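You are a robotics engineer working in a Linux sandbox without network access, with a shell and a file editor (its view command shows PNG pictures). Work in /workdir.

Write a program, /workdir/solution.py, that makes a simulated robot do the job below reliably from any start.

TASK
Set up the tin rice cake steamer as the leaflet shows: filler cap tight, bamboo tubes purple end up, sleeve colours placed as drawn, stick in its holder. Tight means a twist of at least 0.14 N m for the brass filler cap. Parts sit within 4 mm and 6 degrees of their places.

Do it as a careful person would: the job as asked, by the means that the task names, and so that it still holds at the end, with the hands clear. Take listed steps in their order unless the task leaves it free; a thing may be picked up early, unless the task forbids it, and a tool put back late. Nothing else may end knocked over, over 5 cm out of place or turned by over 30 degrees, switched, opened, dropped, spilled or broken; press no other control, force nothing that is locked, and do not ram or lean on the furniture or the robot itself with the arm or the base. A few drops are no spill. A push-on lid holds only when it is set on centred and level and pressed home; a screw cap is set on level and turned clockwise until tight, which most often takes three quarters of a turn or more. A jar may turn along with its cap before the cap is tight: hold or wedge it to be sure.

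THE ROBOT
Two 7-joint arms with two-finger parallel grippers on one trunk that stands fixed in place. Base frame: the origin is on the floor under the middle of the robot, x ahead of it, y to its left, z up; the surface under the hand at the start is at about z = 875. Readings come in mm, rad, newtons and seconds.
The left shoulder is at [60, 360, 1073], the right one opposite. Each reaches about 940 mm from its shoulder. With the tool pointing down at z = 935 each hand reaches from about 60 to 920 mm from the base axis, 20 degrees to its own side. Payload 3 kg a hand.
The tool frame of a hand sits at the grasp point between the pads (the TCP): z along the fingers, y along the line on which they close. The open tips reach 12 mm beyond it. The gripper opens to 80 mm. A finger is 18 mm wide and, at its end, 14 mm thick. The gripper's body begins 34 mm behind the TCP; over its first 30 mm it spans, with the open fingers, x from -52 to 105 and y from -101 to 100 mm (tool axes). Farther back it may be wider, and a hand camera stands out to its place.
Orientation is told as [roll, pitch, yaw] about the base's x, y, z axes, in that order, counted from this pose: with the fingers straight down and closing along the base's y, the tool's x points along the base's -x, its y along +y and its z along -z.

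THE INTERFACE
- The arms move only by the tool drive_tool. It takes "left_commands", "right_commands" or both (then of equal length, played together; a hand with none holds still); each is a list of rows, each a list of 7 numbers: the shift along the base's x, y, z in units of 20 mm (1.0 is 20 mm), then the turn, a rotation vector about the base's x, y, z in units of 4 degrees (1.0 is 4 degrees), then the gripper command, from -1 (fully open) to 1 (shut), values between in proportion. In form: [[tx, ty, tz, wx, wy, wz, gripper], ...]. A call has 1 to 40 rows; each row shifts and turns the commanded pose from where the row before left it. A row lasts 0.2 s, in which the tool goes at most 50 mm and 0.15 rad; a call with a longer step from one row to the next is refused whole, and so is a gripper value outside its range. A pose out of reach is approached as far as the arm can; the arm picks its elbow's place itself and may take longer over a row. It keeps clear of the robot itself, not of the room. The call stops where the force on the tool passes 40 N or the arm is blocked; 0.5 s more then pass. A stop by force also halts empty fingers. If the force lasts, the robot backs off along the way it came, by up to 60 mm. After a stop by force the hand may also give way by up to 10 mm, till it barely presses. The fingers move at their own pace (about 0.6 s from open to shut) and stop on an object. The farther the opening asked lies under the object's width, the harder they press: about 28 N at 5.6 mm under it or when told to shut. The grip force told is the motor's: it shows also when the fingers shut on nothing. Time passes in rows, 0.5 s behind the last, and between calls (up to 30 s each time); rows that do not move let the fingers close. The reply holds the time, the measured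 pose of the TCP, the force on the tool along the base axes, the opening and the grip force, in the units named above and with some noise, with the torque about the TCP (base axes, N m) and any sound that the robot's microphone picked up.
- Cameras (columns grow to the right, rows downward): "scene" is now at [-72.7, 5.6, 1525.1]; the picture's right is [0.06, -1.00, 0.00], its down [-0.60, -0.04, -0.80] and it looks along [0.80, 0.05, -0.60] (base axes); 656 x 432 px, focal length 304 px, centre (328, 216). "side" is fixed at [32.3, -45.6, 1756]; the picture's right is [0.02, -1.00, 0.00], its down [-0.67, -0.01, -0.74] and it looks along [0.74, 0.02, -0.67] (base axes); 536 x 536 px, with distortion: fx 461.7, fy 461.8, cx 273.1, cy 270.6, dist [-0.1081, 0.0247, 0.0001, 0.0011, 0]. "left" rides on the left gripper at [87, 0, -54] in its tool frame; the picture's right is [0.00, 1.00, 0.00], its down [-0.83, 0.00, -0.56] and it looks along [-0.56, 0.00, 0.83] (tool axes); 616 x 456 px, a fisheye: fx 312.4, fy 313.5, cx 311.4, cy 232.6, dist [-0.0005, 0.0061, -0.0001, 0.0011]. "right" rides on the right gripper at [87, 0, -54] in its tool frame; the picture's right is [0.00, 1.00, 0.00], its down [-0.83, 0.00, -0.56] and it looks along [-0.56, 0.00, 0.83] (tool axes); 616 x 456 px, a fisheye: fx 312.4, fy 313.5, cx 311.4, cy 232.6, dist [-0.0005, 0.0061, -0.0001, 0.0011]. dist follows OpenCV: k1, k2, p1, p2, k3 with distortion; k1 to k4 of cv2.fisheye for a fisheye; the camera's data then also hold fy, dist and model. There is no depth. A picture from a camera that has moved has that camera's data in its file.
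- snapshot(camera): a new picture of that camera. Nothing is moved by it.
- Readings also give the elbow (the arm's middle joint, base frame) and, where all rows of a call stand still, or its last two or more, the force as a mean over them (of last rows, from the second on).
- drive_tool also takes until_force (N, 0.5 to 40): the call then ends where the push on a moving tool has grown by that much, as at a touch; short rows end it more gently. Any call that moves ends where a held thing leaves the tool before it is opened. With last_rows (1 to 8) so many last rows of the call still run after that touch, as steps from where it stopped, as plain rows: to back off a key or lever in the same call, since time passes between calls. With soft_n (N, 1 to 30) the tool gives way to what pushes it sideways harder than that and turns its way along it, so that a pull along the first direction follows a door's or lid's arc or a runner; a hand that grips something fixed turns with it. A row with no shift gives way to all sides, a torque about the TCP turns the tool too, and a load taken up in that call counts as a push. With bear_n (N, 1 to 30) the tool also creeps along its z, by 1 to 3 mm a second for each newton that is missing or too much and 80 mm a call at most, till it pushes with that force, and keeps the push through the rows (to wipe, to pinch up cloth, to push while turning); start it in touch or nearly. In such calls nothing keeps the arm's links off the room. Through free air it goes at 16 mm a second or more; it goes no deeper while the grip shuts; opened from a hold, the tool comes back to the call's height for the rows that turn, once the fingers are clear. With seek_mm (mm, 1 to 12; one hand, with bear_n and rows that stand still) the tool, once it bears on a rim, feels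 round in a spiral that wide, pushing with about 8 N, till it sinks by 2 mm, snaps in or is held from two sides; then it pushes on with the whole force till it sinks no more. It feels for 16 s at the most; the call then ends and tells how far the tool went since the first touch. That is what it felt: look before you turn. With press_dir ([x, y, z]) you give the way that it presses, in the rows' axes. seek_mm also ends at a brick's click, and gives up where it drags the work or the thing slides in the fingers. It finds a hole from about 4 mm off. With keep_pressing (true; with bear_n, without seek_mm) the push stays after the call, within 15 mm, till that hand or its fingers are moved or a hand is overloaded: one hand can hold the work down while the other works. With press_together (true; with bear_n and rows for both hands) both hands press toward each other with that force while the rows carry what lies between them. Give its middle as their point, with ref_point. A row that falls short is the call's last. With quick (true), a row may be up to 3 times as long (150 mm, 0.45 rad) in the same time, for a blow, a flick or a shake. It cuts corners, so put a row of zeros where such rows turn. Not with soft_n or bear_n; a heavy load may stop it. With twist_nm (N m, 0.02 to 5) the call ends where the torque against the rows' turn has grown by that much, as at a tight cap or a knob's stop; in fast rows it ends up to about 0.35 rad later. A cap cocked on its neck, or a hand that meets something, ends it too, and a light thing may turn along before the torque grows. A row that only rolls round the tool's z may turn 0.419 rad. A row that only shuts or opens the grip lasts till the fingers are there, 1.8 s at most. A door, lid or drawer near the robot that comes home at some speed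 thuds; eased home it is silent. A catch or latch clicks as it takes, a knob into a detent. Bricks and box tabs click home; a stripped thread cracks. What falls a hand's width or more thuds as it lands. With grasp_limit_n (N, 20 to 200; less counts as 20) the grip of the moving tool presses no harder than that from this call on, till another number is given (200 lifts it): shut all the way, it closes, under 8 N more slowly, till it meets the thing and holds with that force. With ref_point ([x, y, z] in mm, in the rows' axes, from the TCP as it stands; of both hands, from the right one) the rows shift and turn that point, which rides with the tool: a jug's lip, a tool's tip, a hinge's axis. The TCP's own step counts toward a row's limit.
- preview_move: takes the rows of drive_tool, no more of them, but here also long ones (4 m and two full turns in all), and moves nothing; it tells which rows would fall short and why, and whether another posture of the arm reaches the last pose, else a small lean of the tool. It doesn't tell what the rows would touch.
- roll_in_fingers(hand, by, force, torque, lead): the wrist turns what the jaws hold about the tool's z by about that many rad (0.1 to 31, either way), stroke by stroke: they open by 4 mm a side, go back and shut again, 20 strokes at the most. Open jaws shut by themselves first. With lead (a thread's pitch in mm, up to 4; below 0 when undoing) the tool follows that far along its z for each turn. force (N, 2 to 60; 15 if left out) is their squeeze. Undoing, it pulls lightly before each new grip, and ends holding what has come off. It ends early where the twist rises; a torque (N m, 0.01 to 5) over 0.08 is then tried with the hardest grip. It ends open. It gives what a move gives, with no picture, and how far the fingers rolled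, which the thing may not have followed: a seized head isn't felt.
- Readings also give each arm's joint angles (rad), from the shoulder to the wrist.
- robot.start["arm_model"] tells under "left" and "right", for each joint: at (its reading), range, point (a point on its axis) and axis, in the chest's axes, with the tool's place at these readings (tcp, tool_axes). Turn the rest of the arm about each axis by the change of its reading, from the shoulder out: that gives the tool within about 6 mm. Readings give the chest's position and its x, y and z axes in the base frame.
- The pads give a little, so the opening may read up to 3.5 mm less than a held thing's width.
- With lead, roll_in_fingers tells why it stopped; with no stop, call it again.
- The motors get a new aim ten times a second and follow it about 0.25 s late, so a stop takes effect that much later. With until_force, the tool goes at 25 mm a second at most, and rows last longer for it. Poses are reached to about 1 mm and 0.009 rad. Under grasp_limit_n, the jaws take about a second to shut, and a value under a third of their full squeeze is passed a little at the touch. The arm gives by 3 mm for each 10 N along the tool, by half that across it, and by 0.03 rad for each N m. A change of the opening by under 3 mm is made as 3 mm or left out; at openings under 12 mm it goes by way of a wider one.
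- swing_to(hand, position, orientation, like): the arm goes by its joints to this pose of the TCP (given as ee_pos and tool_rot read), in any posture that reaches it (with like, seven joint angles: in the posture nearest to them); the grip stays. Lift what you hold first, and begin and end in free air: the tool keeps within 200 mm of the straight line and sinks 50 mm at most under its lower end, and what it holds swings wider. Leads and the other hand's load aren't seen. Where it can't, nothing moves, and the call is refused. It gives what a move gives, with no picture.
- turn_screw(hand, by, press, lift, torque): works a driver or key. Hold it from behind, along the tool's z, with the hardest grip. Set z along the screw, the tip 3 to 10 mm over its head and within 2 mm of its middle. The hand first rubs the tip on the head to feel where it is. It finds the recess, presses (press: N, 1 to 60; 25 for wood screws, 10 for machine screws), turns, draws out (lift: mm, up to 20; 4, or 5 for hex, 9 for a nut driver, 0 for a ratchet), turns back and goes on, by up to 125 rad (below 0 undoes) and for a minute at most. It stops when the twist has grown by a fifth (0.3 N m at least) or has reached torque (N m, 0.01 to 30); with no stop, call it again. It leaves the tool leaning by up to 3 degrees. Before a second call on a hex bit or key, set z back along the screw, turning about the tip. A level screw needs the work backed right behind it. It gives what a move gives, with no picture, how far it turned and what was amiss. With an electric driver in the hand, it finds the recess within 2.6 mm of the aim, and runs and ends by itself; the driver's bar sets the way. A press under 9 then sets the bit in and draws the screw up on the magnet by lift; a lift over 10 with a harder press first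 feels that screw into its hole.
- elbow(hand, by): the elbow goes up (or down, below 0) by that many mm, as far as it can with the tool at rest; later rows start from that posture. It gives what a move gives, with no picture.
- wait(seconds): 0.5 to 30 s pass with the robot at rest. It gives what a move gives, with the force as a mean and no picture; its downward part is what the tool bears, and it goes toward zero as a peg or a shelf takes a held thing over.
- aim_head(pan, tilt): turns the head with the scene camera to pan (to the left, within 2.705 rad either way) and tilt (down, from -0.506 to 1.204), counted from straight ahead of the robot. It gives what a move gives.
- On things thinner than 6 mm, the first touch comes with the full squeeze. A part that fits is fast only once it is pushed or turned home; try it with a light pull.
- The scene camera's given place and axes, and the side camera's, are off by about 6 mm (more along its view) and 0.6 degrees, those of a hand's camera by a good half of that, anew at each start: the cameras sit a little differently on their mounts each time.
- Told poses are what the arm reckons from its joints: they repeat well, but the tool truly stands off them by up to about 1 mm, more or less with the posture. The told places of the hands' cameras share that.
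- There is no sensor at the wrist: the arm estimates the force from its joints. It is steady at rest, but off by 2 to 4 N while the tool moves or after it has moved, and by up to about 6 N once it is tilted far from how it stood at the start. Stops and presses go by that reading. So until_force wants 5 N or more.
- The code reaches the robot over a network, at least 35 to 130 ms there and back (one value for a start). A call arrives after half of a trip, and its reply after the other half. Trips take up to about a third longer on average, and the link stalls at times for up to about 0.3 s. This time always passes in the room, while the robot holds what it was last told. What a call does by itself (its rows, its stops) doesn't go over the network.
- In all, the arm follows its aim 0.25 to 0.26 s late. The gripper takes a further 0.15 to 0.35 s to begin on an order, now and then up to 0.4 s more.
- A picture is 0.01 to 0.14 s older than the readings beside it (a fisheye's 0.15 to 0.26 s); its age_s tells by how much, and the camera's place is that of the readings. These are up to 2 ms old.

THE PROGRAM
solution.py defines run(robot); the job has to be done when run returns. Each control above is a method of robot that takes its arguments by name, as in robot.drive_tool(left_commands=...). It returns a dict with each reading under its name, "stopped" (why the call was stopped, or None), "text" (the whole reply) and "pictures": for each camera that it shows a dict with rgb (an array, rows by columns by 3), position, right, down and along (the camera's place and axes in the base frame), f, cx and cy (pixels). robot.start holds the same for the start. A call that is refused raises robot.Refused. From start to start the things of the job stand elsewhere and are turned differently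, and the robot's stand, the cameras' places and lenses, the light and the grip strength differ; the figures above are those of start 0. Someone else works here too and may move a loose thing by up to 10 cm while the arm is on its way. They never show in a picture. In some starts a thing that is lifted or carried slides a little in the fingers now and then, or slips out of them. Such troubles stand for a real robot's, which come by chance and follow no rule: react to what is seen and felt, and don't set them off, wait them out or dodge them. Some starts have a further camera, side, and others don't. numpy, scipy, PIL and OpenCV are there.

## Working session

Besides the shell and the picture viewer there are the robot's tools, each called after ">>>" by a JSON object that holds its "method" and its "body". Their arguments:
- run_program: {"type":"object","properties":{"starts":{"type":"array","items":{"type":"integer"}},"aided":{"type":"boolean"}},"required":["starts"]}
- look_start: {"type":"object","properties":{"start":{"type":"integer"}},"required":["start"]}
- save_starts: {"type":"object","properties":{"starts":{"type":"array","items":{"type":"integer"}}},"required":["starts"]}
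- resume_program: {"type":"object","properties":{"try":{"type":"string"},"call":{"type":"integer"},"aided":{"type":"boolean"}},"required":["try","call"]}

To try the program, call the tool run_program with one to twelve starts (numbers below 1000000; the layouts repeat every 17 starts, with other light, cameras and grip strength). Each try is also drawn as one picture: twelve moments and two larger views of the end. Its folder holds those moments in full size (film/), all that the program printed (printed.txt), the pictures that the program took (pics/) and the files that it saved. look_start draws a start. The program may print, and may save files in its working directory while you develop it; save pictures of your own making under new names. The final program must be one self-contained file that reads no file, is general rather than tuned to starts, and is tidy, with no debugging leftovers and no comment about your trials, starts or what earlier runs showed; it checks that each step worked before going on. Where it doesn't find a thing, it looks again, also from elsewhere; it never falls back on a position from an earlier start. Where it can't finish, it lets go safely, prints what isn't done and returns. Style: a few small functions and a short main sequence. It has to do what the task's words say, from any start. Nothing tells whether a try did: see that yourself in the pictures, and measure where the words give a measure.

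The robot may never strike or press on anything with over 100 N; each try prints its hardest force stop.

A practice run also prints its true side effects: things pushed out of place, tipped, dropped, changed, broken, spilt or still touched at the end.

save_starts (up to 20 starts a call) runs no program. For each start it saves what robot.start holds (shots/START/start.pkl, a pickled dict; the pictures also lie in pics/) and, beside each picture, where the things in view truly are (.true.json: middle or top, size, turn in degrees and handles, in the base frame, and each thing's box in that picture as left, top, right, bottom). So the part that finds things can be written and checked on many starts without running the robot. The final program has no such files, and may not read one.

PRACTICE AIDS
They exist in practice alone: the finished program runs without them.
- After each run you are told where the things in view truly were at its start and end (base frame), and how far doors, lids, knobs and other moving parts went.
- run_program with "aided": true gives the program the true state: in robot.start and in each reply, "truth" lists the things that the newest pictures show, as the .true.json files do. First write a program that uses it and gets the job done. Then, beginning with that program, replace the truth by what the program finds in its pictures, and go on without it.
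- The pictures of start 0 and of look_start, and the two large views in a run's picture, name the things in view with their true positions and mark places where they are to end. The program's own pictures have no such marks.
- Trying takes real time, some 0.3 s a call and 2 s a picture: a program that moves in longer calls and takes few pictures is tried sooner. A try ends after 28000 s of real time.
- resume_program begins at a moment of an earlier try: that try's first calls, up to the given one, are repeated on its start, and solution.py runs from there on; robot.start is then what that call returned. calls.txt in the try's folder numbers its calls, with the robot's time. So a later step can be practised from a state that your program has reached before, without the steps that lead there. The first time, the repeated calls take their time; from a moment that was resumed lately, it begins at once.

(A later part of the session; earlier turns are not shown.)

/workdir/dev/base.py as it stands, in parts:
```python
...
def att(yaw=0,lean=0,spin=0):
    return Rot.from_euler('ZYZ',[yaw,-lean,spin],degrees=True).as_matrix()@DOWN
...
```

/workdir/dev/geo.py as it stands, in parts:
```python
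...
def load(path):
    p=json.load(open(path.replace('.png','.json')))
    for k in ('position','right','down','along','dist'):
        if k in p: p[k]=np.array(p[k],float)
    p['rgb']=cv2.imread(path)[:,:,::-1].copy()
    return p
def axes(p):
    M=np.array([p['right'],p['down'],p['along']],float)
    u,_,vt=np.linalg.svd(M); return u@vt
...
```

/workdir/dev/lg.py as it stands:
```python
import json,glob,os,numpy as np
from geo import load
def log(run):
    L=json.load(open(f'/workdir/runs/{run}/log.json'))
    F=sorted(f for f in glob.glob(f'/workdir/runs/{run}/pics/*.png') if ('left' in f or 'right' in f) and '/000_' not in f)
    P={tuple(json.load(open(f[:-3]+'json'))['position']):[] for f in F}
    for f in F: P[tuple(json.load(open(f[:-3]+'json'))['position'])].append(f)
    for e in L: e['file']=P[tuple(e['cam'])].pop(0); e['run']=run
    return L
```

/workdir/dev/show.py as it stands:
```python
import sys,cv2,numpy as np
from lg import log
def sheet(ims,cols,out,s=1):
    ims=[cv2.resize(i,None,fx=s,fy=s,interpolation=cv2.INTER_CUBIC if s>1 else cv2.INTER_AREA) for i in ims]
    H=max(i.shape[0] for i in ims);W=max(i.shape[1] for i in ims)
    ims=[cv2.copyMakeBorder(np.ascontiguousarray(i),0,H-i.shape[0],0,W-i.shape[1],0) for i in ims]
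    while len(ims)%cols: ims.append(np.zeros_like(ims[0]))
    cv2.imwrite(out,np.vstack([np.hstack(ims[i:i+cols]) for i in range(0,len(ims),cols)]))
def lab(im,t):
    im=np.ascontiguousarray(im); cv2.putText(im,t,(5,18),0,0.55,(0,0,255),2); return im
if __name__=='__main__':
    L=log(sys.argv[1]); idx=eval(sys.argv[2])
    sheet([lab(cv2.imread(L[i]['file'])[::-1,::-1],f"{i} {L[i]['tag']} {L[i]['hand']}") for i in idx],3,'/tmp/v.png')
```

View /tmp/v1.png

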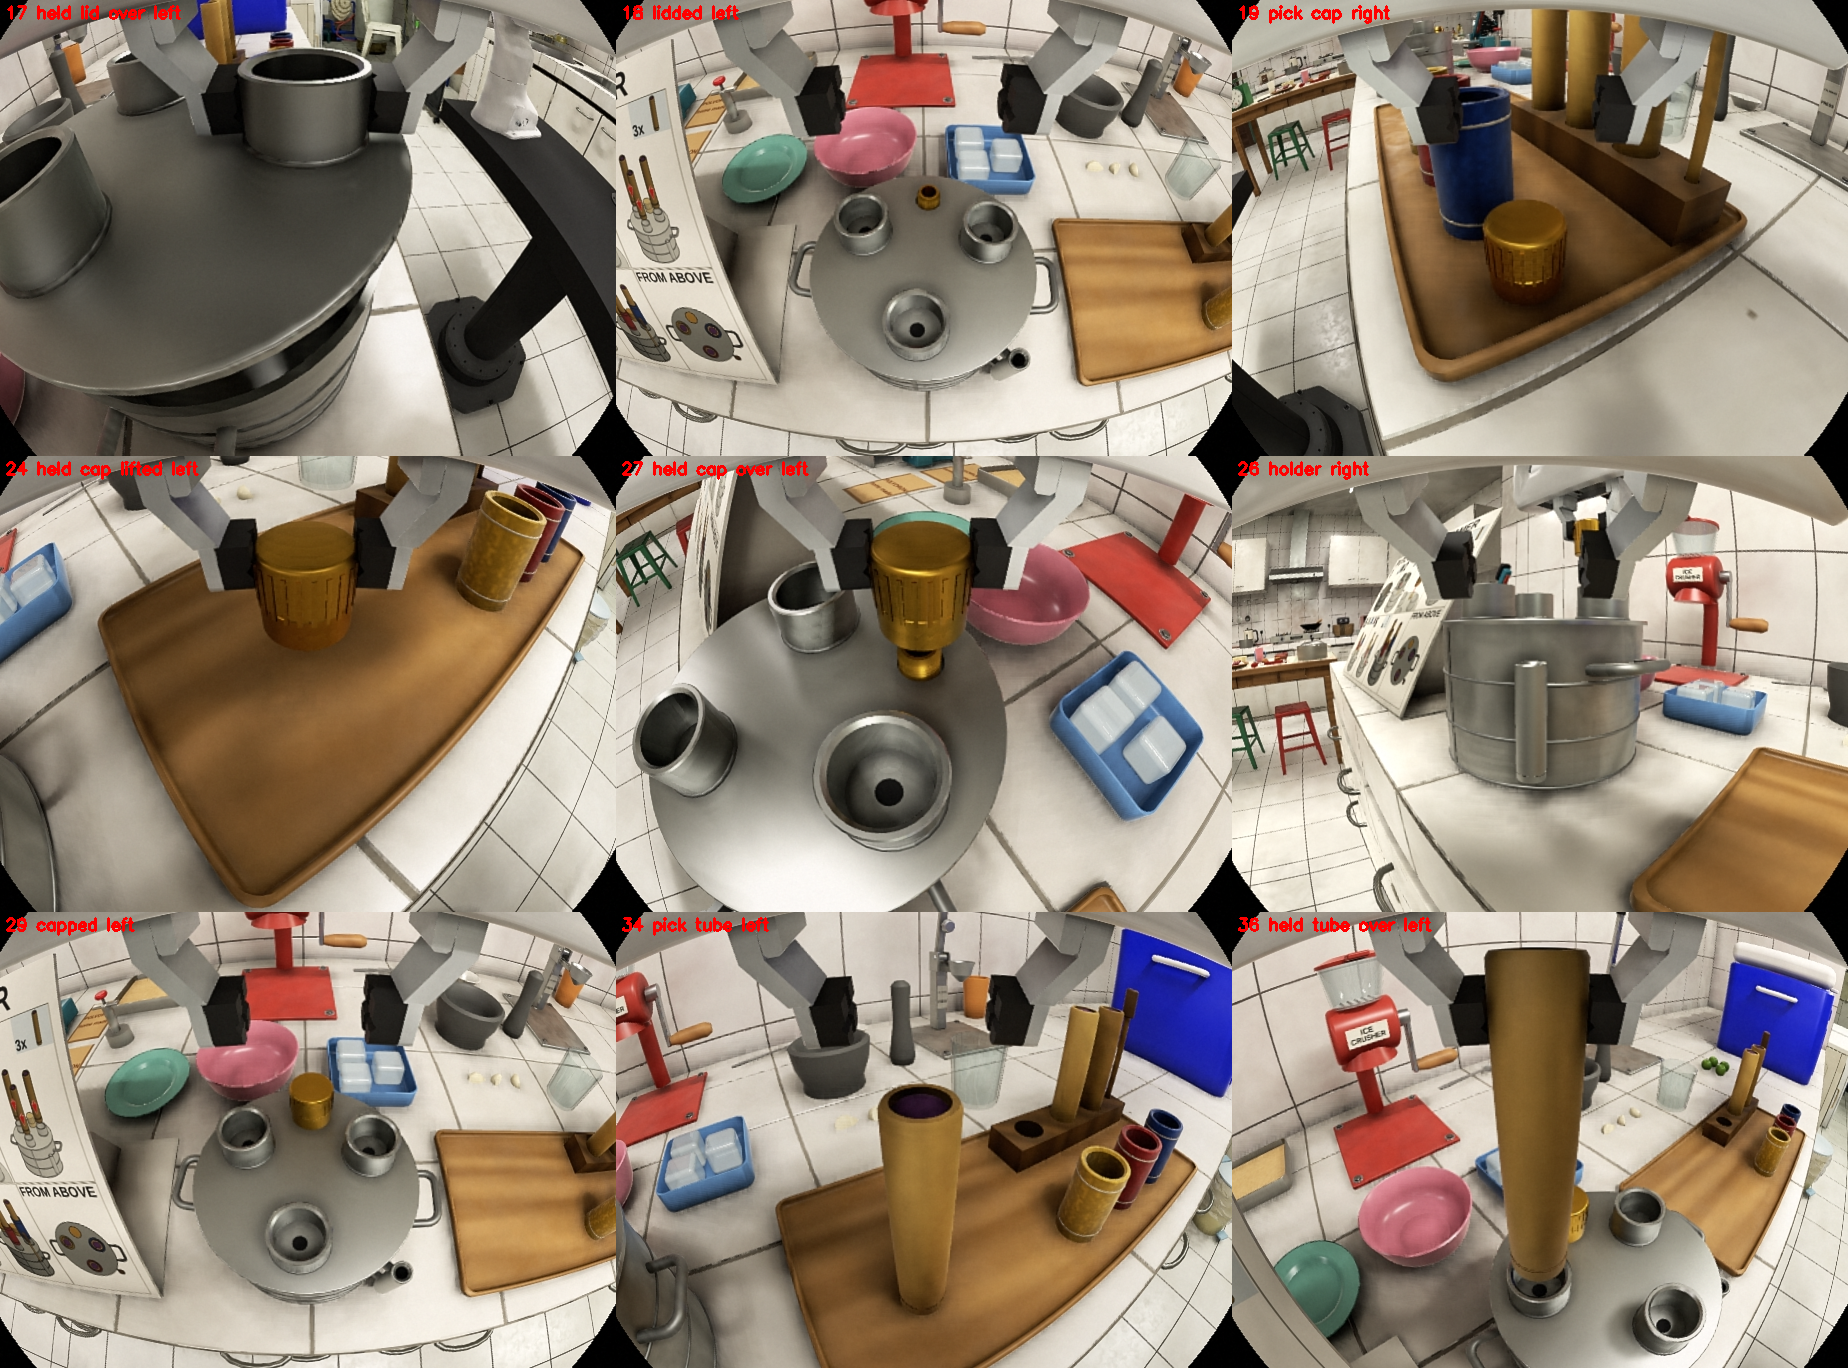

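View /tmp/v.png

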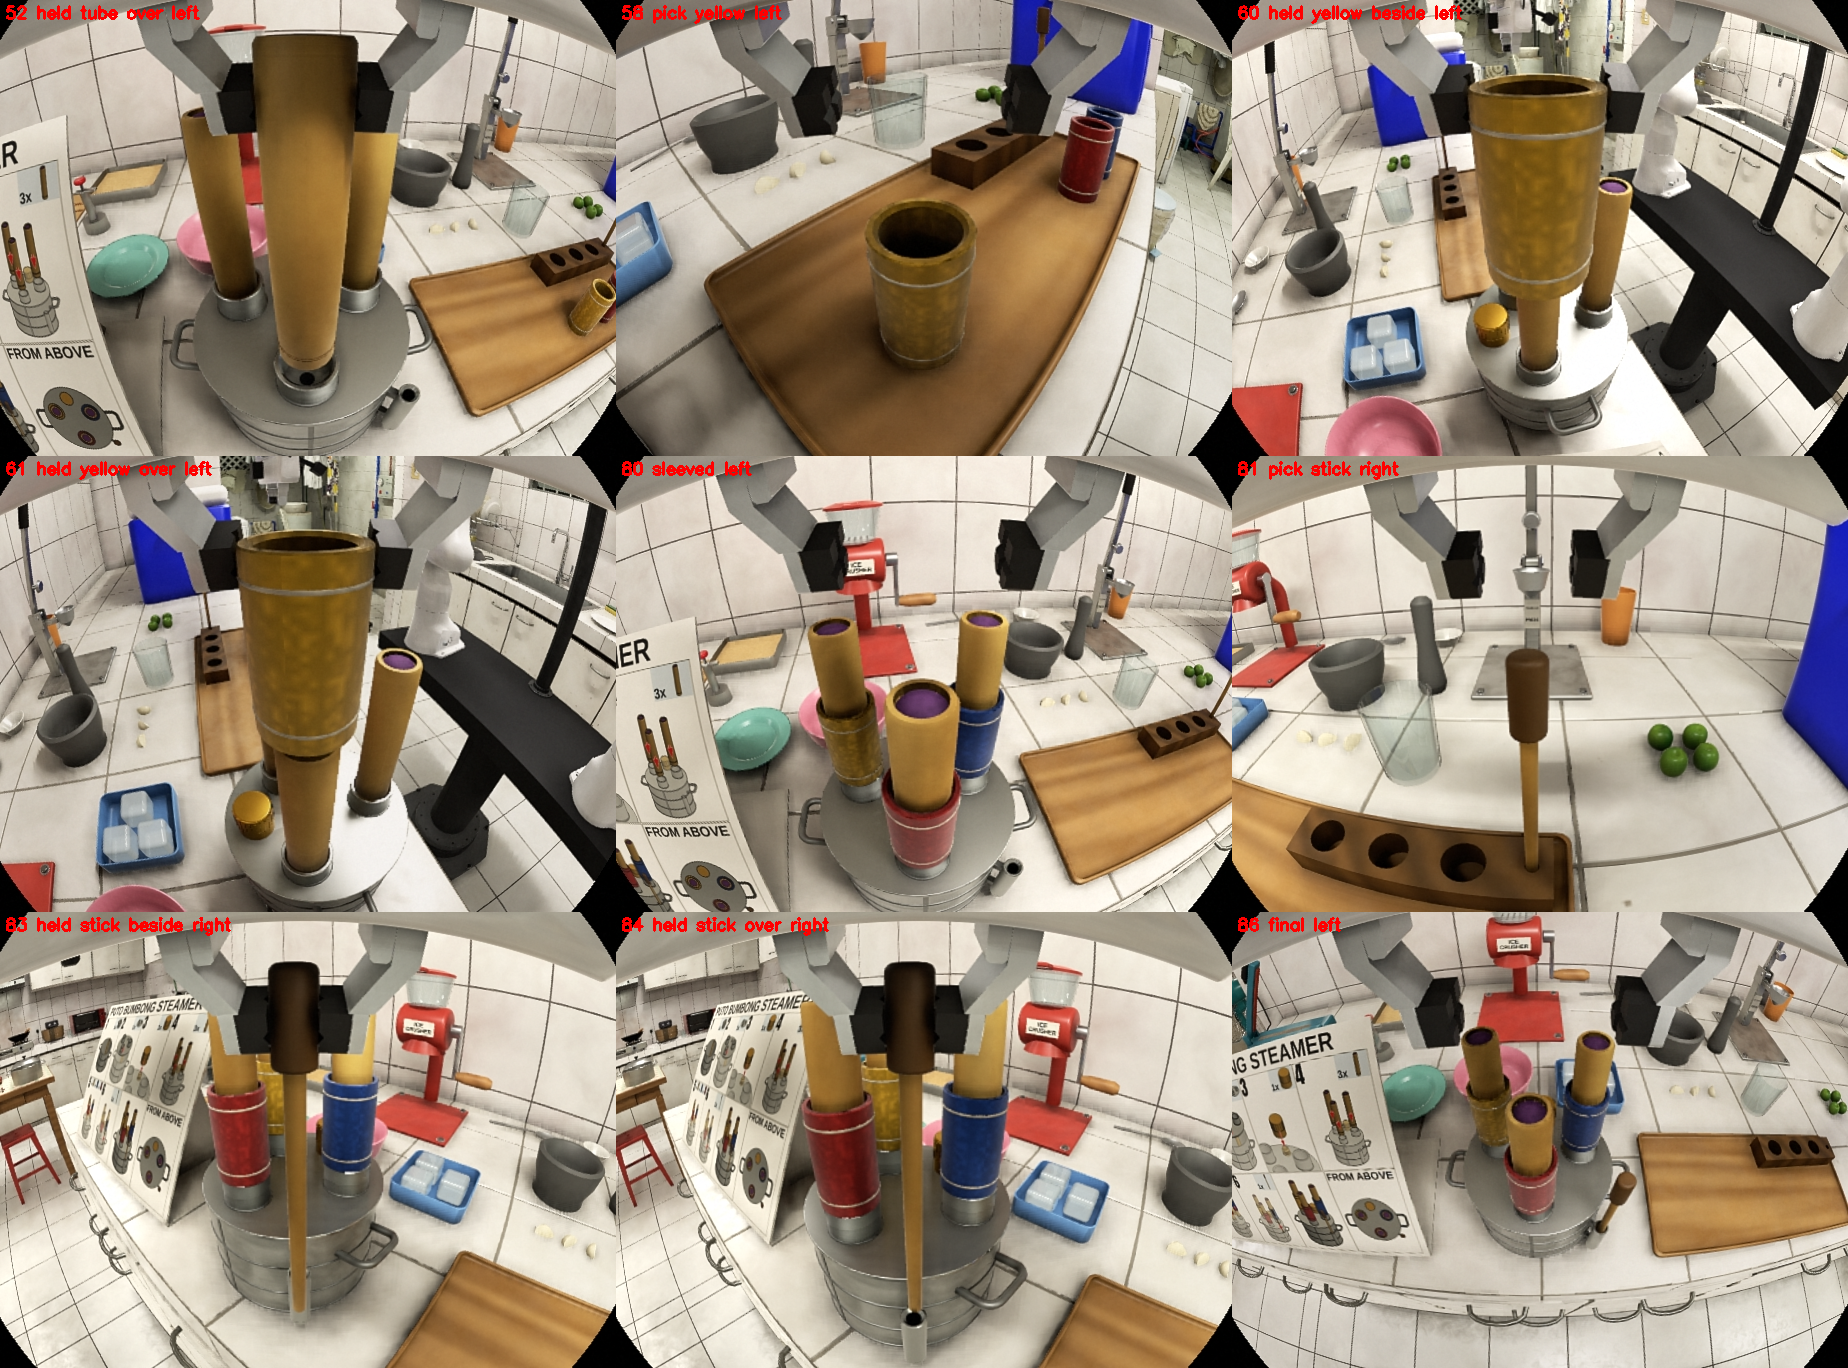

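```bash
cd /workdir; cat runs/024_start10/pics/$(ls runs/024_start10/pics | grep left.json | sed -n 5p); echo; dev/py - <<'E'
import pickle
s=pickle.load(open('shots/3/start.pkl','rb'))
p=s['pictures']['left']; print({k:(v if k!='rgb' else (v.shape,v.dtype)) for k,v in p.items()})
import numpy as np
from lg import log
from geo import *
from base import att
for r in ['024_start10','024_start2','024_start4']:
  for e in log(r)[:9:4]:
    p=load(e['file']); R=att(*e['att']); print(r,e['hand'],(R.T@(p['position']-e['tcp'])).round(1),p['f'],p['fy'],p['cx'],p['cy'],p['dist'],p['rgb'].shape)
E
dev/py - <<'E'
from show import *
import glob,os
ims=[]
for r in sorted(glob.glob('/workdir/runs/024_*')):
    r=os.path.basename(r); L=log(r); ims.append(lab(cv2.imread(L[7]['file'])[::-1,::-1],r))
sheet(ims,3,'/tmp/v.png',0.9)
E
```

```text
{"position": [607.0, 113.4, 1232.5], "right": [-0.7665, 0.6423, 0.0006], "down": [0.5306, 0.6325, 0.5643], "along": [0.3621, 0.4328, -0.8255], "f": 312.4, "cx": 311.4, "cy": 232.6, "fy": 313.5, "dist": [-0.0005, 0.0061, -0.0001, 0.0011], "model": "fisheye", "age_s": 0.18}
{'position': array([ 492.8,  139.6, 1293. ]), 'right': array([-0.0012,  1.    , -0.0014]), 'down': array([0.8268, 0.0018, 0.5625]), 'along': array([ 5.624e-01, -5.000e-04, -8.268e-01]), 'f': 312.4, 'cx': 311.4, 'cy': 232.6, 'fy': 313.5, 'dist': array([-0.0005,  0.0061, -0.0001,  0.0011]), 'model': 'fisheye', 'age_s': 0.209, 'rgb': ((456, 616, 3), dtype('uint8'))}
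024_start10 left [ 86.7  -0.8 -53.3] 312.4 313.5 311.4 232.6 [-0.0005  0.0061 -0.0001  0.0011] (456, 616, 3)
024_start10 right [ 86.4   0.9 -54.2] 312.4 313.5 311.4 232.6 [-0.0005  0.0061 -0.0001  0.0011] (456, 616, 3)
024_start10 left [ 87.3  -0.4 -52.9] 312.4 313.5 311.4 232.6 [-0.0005  0.0061 -0.0001  0.0011] (456, 616, 3)
024_start2 left [ 86.7  -0.5 -52.8] 312.4 313.5 311.4 232.6 [-0.0005  0.0061 -0.0001  0.0011] (456, 616, 3)
024_start2 right [ 86.1   0.9 -54.1] 312.4 313.5 311.4 232.6 [-0.0005  0.0061 -0.0001  0.0011] (456, 616, 3)
024_start2 left [ 87.6  -0.1 -52.5] 312.4 313.5 311.4 232.6 [-0.0005  0.0061 -0.0001  0.0011] (456, 616, 3)
024_start4 left [ 86.6  -1.2 -53.3] 312.4 313.5 311.4 232.6 [-0.0005  0.0061 -0.0001  0.0011] (456, 616, 3)
024_start4 right [ 86.1   0.6 -54.4] 312.4 313.5 311.4 232.6 [-0.0005  0.0061 -0.0001  0.0011] (456, 616, 3)
024_start4 left [ 87.2  -0.7 -52.9] 312.4 313.5 311.4 232.6 [-0.0005  0.0061 -0.0001  0.0011] (456, 616, 3)
```

View /tmp/v.png

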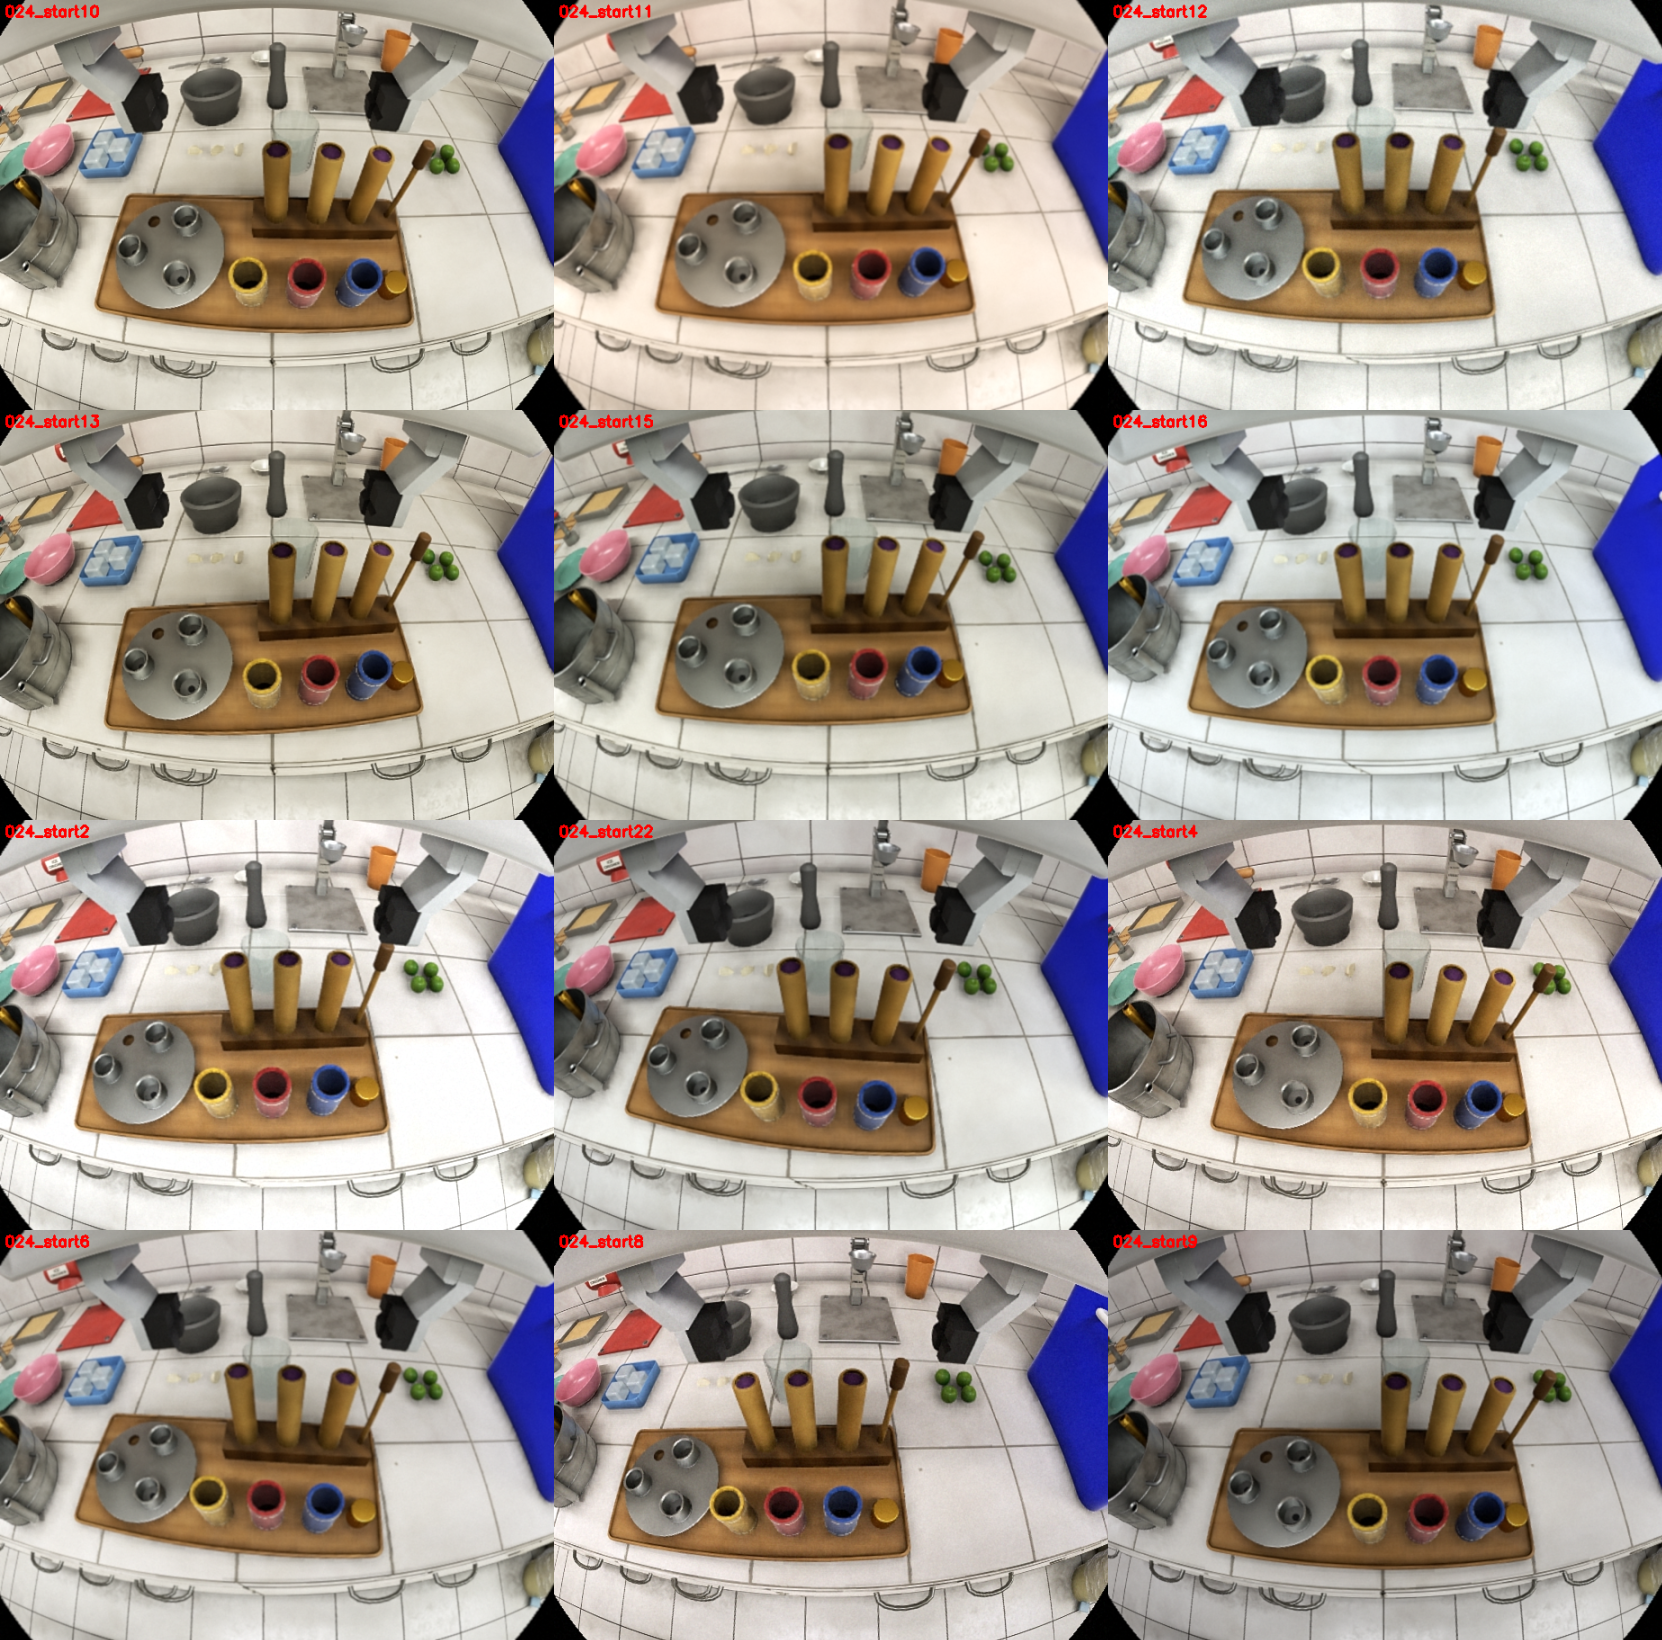

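```bash
cd /workdir; cat > dev/see.py <<'E'
import numpy as np, cv2
from collections import namedtuple
from scipy.spatial.transform import Rotation

UP = np.array([0., 0., 1.])

def polar(radius, angle):
    angle = np.radians(angle)
    return np.stack([radius * np.cos(angle), radius * np.sin(angle), 0 * angle * radius], -1)

def turned(vector):
    return Rotation.from_rotvec(np.asarray(vector, float), degrees=True).as_matrix()

def unit(v):
    return v / (np.linalg.norm(v, axis=-1, keepdims=True) + 1e-12)

Shape = namedtuple('Shape', 'solids rings')
SOCKETS = [polar(50, a)[:2] for a in (65, -65, 180)]
PIPE, HOLDER = polar(55, 0)[:2], polar(96.3, -129.7)[:2]
LID = Shape([(0, 0, 83, 8.5, 10)] + [(*s, 19.1, 10, 34) for s in SOCKETS],
            [(0, 0, 83, 9.5), (*PIPE, 10, 10)] + [(*s, r, 34) for s in SOCKETS for r in (16, 19.1)])
BOILER = Shape([(0, 0, 79, 0, 60), (*PIPE, 8, 80, 120), (*HOLDER, 8.4, 25, 83)],
               [(0, 0, 76.8, 105), (0, 0, 81, 105), (*PIPE, 5.7, 120), (*PIPE, 8, 120), (*HOLDER, 6, 83), (*HOLDER, 8.4, 83)])
CAP = Shape([(0, 0, 15.5, 0, 32)], [(0, 0, 15.5, 32), (0, 0, 15.5, 0)])
TUBE = Shape([(0, 0, 15, 0, 150)], [(0, 0, 15, 150), (0, 0, 11, 150), (0, 0, 15, 0)])
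SLEEVE = Shape([(0, 0, 20.5, 0, 70)], [(0, 0, 20.5, 70), (0, 0, 16.5, 70), (0, 0, 20.5, 0)])
STICK = Shape([(0, 0, 3, 0, 139), (0, 0, 8, 139, 175)], [(0, 0, 8, 175), (0, 0, 8, 139), (0, 0, 3, 0)])

class Thing:
    def __init__(self, shape, at, axes=np.eye(3)):
        self.shape, self.at, self.axes = shape, np.array(at, float), axes
    def point(self, local):
        return self.at + np.asarray(local, float) @ self.axes.T
    def local(self, point):
        return (point - self.at) @ self.axes
    @property
    def heading(self):
        return np.degrees(np.arctan2(self.axes[1, 0], self.axes[0, 0]))
    @property
    def tilt(self):
        return np.degrees(np.arccos(np.clip(self.axes[2, 2], -1, 1)))
    def hides(self, points, eye):
        p = self.local(points); d = unit(self.local(eye) - p) + 1e-9
        hidden = np.zeros(len(p), bool)
        for x, y, r, low, high in self.shape.solids:
            q, a = p[:, :2] - (x, y), (d[:, :2] ** 2).sum(1)
            mid = -(q * d[:, :2]).sum(1) / a
            half = np.sqrt(np.maximum(mid ** 2 - ((q ** 2).sum(1) - (r - .3) ** 2) / a, 0))
            ends = np.sort((np.array([[low + .3], [high - .3]]) - p[:, 2]) / d[:, 2], 0)
            hidden |= np.maximum(np.maximum(mid - half, ends[0]), 0) < np.minimum(mid + half, ends[1])
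        return hidden
    def outline(self, eye, others=(), gap=2.5):
        e, points, ways, ids = self.local(eye), [], [], []
        for x, y, r, z in self.shape.rings:
            a = np.linspace(0, 360, int(np.sqrt(r) * 25 / gap), endpoint=False)
            points.append((x, y, z) + polar(r, a)); ways.append(polar(1, a + 90))
        for x, y, r, low, high in self.shape.solids:
            far = np.hypot(e[0] - x, e[1] - y)
            for side in (-1, 1) if far > r else ():
                a = np.degrees(np.arctan2(e[1] - y, e[0] - x) + side * np.arccos(r / far))
                z = np.arange(low + 2, high - 1, gap)[:, None]
                points.append((x, y, 0) + polar(r, a) + z * UP); ways.append(0 * z + UP)
        ids = np.concatenate([np.full(len(p), i) for i, p in enumerate(points)])
        points, ways = self.point(np.vstack(points)), np.vstack(ways) @ self.axes.T
        seen = ~np.any([t.hides(points, eye) for t in (self, *others)], 0)
        self.ids = ids[seen]
        return points[seen], ways[seen]

class View:
    def __init__(self, picture, mount):
        self.picture, self.mount = picture, mount
        u, _, v = np.linalg.svd(np.array([picture[k] for k in ('right', 'down', 'along')], float))
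        self.told = u @ v
        rgb = picture['rgb'].astype(np.float32)
        grey = rgb.min(2)
        self.rgb = cv2.GaussianBlur(rgb / rgb[grey >= np.percentile(grey, 70)].mean(0), (0, 0), .7)
        dx, dy = (cv2.Sobel(self.rgb, -1, *d, scale=1 / 8) for d in ((1, 0), (0, 1)))
        power = (dx * dx + dy * dy).sum(2, keepdims=True) + .02 ** 2
        self.grain = np.dstack([(dx * dx - dy * dy).sum(2), 2 * (dx * dy).sum(2)]) / power
        self.update()
    def update(self):
        self.eye = self.picture['position'] + self.mount[:3] @ self.told
        self.axes = turned(self.mount[3:]).T @ self.told
    def project(self, points):
        p, q = self.picture, (points - self.eye) @ self.axes.T
        r = np.hypot(q[..., 0], q[..., 1]) + 1e-9
        a = np.arctan2(r, q[..., 2])
        return q[..., :2] * (a * np.polyval([*p['dist'][::-1], 1], a * a) / r)[..., None] * (p['f'], p['fy']) + (p['cx'], p['cy'])
    def normals(self, points, ways):
        return unit(self.project(points + .1 * ways) - self.project(points))[:, ::-1] * (1, -1)
    def inside(self, uv):
        return ((uv > 4) & (uv < np.array(self.rgb.shape[1::-1]) - 5)).all(-1)
    def edges(self, uv, normals, reach):
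        s = np.arange(-reach, reach + .1, .5)
        line = sample(self.rgb, uv[:, None] + np.r_[s[0] - .5, s, s[-1] + .5][:, None] * normals[:, None])
        g = np.linalg.norm(line[:, 2:] - line[:, :-2], axis=2)
        a, b, c = g[:, :-2], g[:, 1:-1], g[:, 2:]
        peak = (b > a) * (b >= c) * np.sqrt(b) * np.exp(-(s[1:-1] / reach) ** 2)
        i = np.arange(len(uv)), peak.argmax(1)
        shift = s[1:-1][i[1]] + .25 * (a[i] - c[i]) / np.minimum(a[i] - 2 * b[i] + c[i], -1e-9)
        ok = (peak[i] > 0) & self.inside(uv)
        return shift * ok, ok * b[i] ** 2 / (b[i] ** 2 + .04 ** 2)

def sample(image, uv):
    return cv2.remap(image, uv.astype(np.float32), None, cv2.INTER_LINEAR)

def fit(sightings, give, mount_give=0, reaches=(8, 6, 4, 3, 2.5, 2.5), others=(), report=None):
    """sightings: (view, thing)"""
    things = list({id(t): t for _, t in sightings}.values())
    give = np.r_[np.tile(give, len(things)), mount_give * np.array([3, 3, 3, .35, .35, .35])]
    total = np.zeros(len(give))
    for reach in reaches:
        rows, misses, weights, tags = [], [], [], []
        for view, thing in sightings:
            points, ways = thing.outline(view.eye, others)
            uv, normals = view.project(points), view.normals(points, ways)
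            miss, weight = view.edges(uv, normals, reach)
            slope = np.stack([((view.project(points + .1 * e) - uv) * normals).sum(1) * 10 for e in np.eye(3)], 1)
            row = np.zeros((len(points), len(give))); k = 6 * things.index(thing)
            row[:, k:k + 6] = np.c_[slope, np.radians(np.cross(points - thing.at, slope))]
            row[:, -6:] = -np.c_[slope @ view.told.T, np.radians(np.cross(points - view.eye, slope)) @ view.told.T]
            rows.append(row * give); misses.append(miss); weights.append(weight)
            tags.append((view, thing, thing.ids, points, slope, miss, weight))
        rows, miss, weight = np.vstack(rows), np.concatenate(misses), np.concatenate(weights)
        step = np.zeros(len(give))
        for scale in np.linspace(1, .25, 6) * reach:
            w = weight / (1 + ((miss - rows @ step) / scale) ** 2) ** 2
            step = np.linalg.solve((rows.T * w) @ rows + np.eye(len(give)), (rows.T * w) @ miss - total)
        total += step
        step = (step * give).reshape(-1, 6)
        for thing, s in zip(things, step):
            thing.at, thing.axes = thing.at + s[:3], turned(s[3:]) @ thing.axes
        sightings[0][0].mount += step[-1]
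        for view, _ in sightings: view.update()
    if report is not None: report.extend(tags)
    return w.mean()
E
cat > dev/ds.py <<'E'
import glob,os,json,numpy as np,cv2
from lg import log
from geo import load
from see import *
from show import sheet,lab
RUNS=[os.path.basename(r) for r in sorted(glob.glob('/workdir/runs/024_*'))]
OLD=[os.path.basename(r) for r in sorted(glob.glob('/workdir/runs/021_*'))]+['016_start0']
NAME={'lid':(LID,'lid',17),'boiler':(BOILER,'boiler',None),'cap':(CAP,'cap',16),'tube':(TUBE,'tube',75),'sleeve':(SLEEVE,'sleeve',35),'stick':(STICK,'stick',87.5)}
def true(e,kind):
    sh,n,h=NAME[kind]; out=[]
    for t in e['truth']:
        if n in t['name']:
            out.append(Thing(sh,[*t['centre'][:2],t['foot_top_z'][0] if h is None else t['centre'][2]-h],turned([0,0,t['yaw']+90]))); out[-1].t=t
    return sorted(out,key=lambda t:-t.at[1])
def draw(view,things,s=3,half=None,others=()):
    uvs=[view.project(t.outline(view.eye,others)[0]) for t in things]; uv=np.vstack(uvs)
    im=view.picture['rgb'][:,:,::-1]; lo=np.zeros(2,int)
    if half:
        c=((uv.min(0)+uv.max(0))/2).astype(int).clip(0,(615,455)); lo=c-half
        im=cv2.copyMakeBorder(im,half,half,half,half,0)[c[1]:c[1]+2*half,c[0]:c[0]+2*half]
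    im=cv2.resize(im,None,fx=s,fy=s,interpolation=cv2.INTER_CUBIC)
    for q in (uv-lo+.5)*s-.5: cv2.circle(im,tuple(np.round(q).astype(int).tolist()),1,(0,255,0),-1)
    return im[::-1,::-1].copy()
E
cat > dev/c1.py <<'E'
from ds import *
import pickle,time
np.set_printoptions(precision=2,suppress=True,linewidth=200)
M={}; ims=[]
for r in RUNS+OLD:
    L=log(r)
    for h in ('left','right'):
        m=np.zeros(6); E=[e for e in L if e['hand']==h and e['tag']=='calib']+[e for e in L if e['hand']==h and e['tag']=='pick lid'][:1]+[L[7]]*(h=='right')
        lid=true(E[0],'lid')[0]; t0=lid.at.copy(); lid.at[2]=881; h0=lid.heading
        S=[(View(load(e['file']),m),lid) for e in E]
        t=time.time(); sc=fit(S,[30,30,.3,0,0,10],1,reaches=(10,8,8,6,6,4,3,2.5,2.5))
        print(r,h,round(sc,2),m,lid.at-t0,round(lid.heading-h0,1),round(time.time()-t,2)); M[r,h]=m
        if r in RUNS[:2]: ims+=[draw(v,[lid],2,150) for v,_ in S[1:]]
pickle.dump(M,open('/workdir/dev/mounts.pkl','wb'))
sheet(ims,3,'/tmp/v.png',0.8)
E
dev/py dev/c1.py
```

```text
024_start10 left 0.38 [-0.37  3.59  3.92  0.02  0.63 -0.83] [-0.03  0.49  0.01] 1.5 0.11
024_start10 right 0.46 [-1.9   7.93 -1.38  0.54 -0.3   0.35] [ 0.81  0.08 -0.06] -0.3 0.11
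024_start11 left 0.39 [-1.56  1.67  2.58 -0.26  0.11 -1.33] [-0.7   0.91  0.03] 1.3 0.11
024_start11 right 0.41 [ 0.58  4.36  1.24  0.39 -0.67  0.64] [-1.17 -0.34 -0.01] -0.4 0.11
024_start12 left 0.38 [ 2.44  7.61 -0.22  0.33  0.19 -1.13] [ 0.08 -0.81 -0.04] 1.1 0.11
024_start12 right 0.44 [ 0.88  6.13  0.29  0.88 -0.16 -0.1 ] [-0.27  1.17 -0.03] -0.4 0.11
024_start13 left 0.36 [ 3.8   4.78 -0.4   0.34  0.12 -1.4 ] [0.44 1.39 0.05] 1.1 0.11
024_start13 right 0.46 [-2.42  2.25 -3.53  0.76 -0.31  0.59] [-0.56 -0.41 -0.04] -0.6 0.11
024_start15 left 0.4 [-0.76  2.52  0.66 -0.02  0.17 -1.38] [0.1  0.91 0.03] 1.6 0.11
024_start15 right 0.43 [ 2.09  3.64 -1.62  0.69  0.03 -0.09] [-0.56 -0.51 -0.04] 0.2 0.11
024_start16 left 0.38 [ 1.97  2.52 -2.58  0.05  0.07 -0.96] [ 1.08  0.89 -0.01] 1.1 0.11
024_start16 right 0.44 [ 0.78  2.63 -8.25  0.96 -0.08  0.18] [-1.03  0.03 -0.08] -0.5 0.11
024_start2 left 0.39 [ 0.7   0.35 -8.23  0.41 -0.03 -0.91] [ 0.78 -0.98 -0.04] 1.1 0.11
024_start2 right 0.45 [ 0.82  6.2   2.1   0.57 -0.04  0.03] [ 2.09 -0.64 -0.02] -0.6 0.11
024_start22 left 0.39 [-1.1   1.46  4.92  0.07  0.14 -1.37] [-0.31 -0.25  0.06] 0.6 0.11
024_start22 right 0.44 [ 2.86  5.01 -0.19  0.34 -0.46  0.08] [-1.25 -1.23 -0.03] -1.0 0.11
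024_start4 left 0.35 [-0.47  1.8  -2.47  0.16 -0.04 -1.  ] [-0.48 -1.48  0.03] 1.2 0.11
024_start4 right 0.46 [ 0.3   5.95 -1.75  0.48 -0.19  0.35] [-0.25  0.84 -0.05] -0.5 0.11
024_start6 left 0.39 [-2.66  4.02 -1.27  0.6   0.27 -0.87] [ 0.29  1.18 -0.04] 1.0 0.11
024_start6 right 0.43 [ 3.9   3.16 -3.4   0.94 -0.18  0.08] [-1.08  0.07 -0.05] -0.4 0.11
024_start8 left 0.38 [ 2.65  5.93 -0.87  0.11  0.12 -1.41] [1.36 1.18 0.02] 1.3 0.11
024_start8 right 0.48 [ 2.81  8.91  0.86  0.78  0.25 -0.27] [-0.79  1.52 -0.04] -0.1 0.11
024_start9 left 0.38 [ 0.5   4.51 -6.83  0.56  0.29 -1.32] [ 0.02  0.41 -0.06] 1.1 0.11
024_start9 right 0.47 [ 1.14  6.32  5.83  0.57 -0.42  0.47] [-1.46  0.4   0.01] -0.6 0.11
021_start1 left 0.37 [-0.33  0.19 -4.98  0.09 -0.11 -0.88] [0.38 0.07 0.  ] 1.4 0.11
021_start1 right 0.44 [ 2.87  8.44 -3.82  0.8  -0.2   0.27] [-0.48 -1.59 -0.08] -0.1 0.11
021_start14 left 0.37 [-1.84  2.77 -7.04  0.25  0.48 -1.16] [ 0.11  0.85 -0.03] 1.0 0.11
021_start14 right 0.41 [2.49 2.32 4.63 0.8  0.49 0.13] [-0.32 -1.45  0.02] -0.8 0.11
021_start2 left 0.38 [ 1.67 -0.32 -8.6   0.24 -0.24 -0.8 ] [ 0.95 -0.94 -0.01] 0.9 0.11
021_start2 right 0.46 [ 1.33  5.7   2.    0.5  -0.07 -0.02] [ 1.97 -0.52 -0.02] -0.5 0.11
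021_start3 left 0.31 [-0.72  2.72  3.64  0.57  0.18 -0.65] [ 0.13 -1.06  0.04] 0.8 0.11
021_start3 right 0.45 [ 0.2   5.46  3.18  0.72 -0.25  0.34] [ 0.73  0.52 -0.  ] -0.6 0.11
021_start4 left 0.33 [-0.33  1.36 -2.61  0.08 -0.13 -0.91] [-0.79 -1.61  0.02] 1.1 0.11
021_start4 right 0.47 [-0.64  6.79 -1.79  0.59 -0.01  0.33] [-0.16  0.96 -0.05] -0.3 0.11
021_start6 left 0.38 [-2.35  3.4  -1.56  0.47  0.19 -0.8 ] [ 0.28  1.04 -0.01] 0.9 0.11
021_start6 right 0.42 [ 3.    2.4  -3.42  0.85 -0.04  0.12] [-1.06  0.06 -0.04] -0.3 0.11
021_start7 left 0.4 [ 1.13 -0.73 -4.36  0.24  0.18 -1.21] [-0.85  0.54  0.  ] 1.1 0.11
021_start7 right 0.49 [ 1.9   5.68 -4.45  0.56  0.29  0.02] [ 0.24 -0.64 -0.07] -0.3 0.11
021_start8 left 0.36 [ 2.97  5.7  -0.67  0.03  0.03 -1.18] [ 1.39  1.04 -0.01] 1.1 0.11
021_start8 right 0.47 [ 1.88  9.15  0.81  0.83  0.33 -0.12] [-0.66  1.07 -0.05] -0.2 0.11
016_start0 left 0.37 [-1.25  2.65  3.09  0.66  0.64 -0.95] [ 0.42 -0.79  0.06] 0.8 0.11
016_start0 right 0.45 [-2.35  3.19  7.24  1.01 -0.12  0.21] [0.76 0.85 0.04] -0.6 0.11
```

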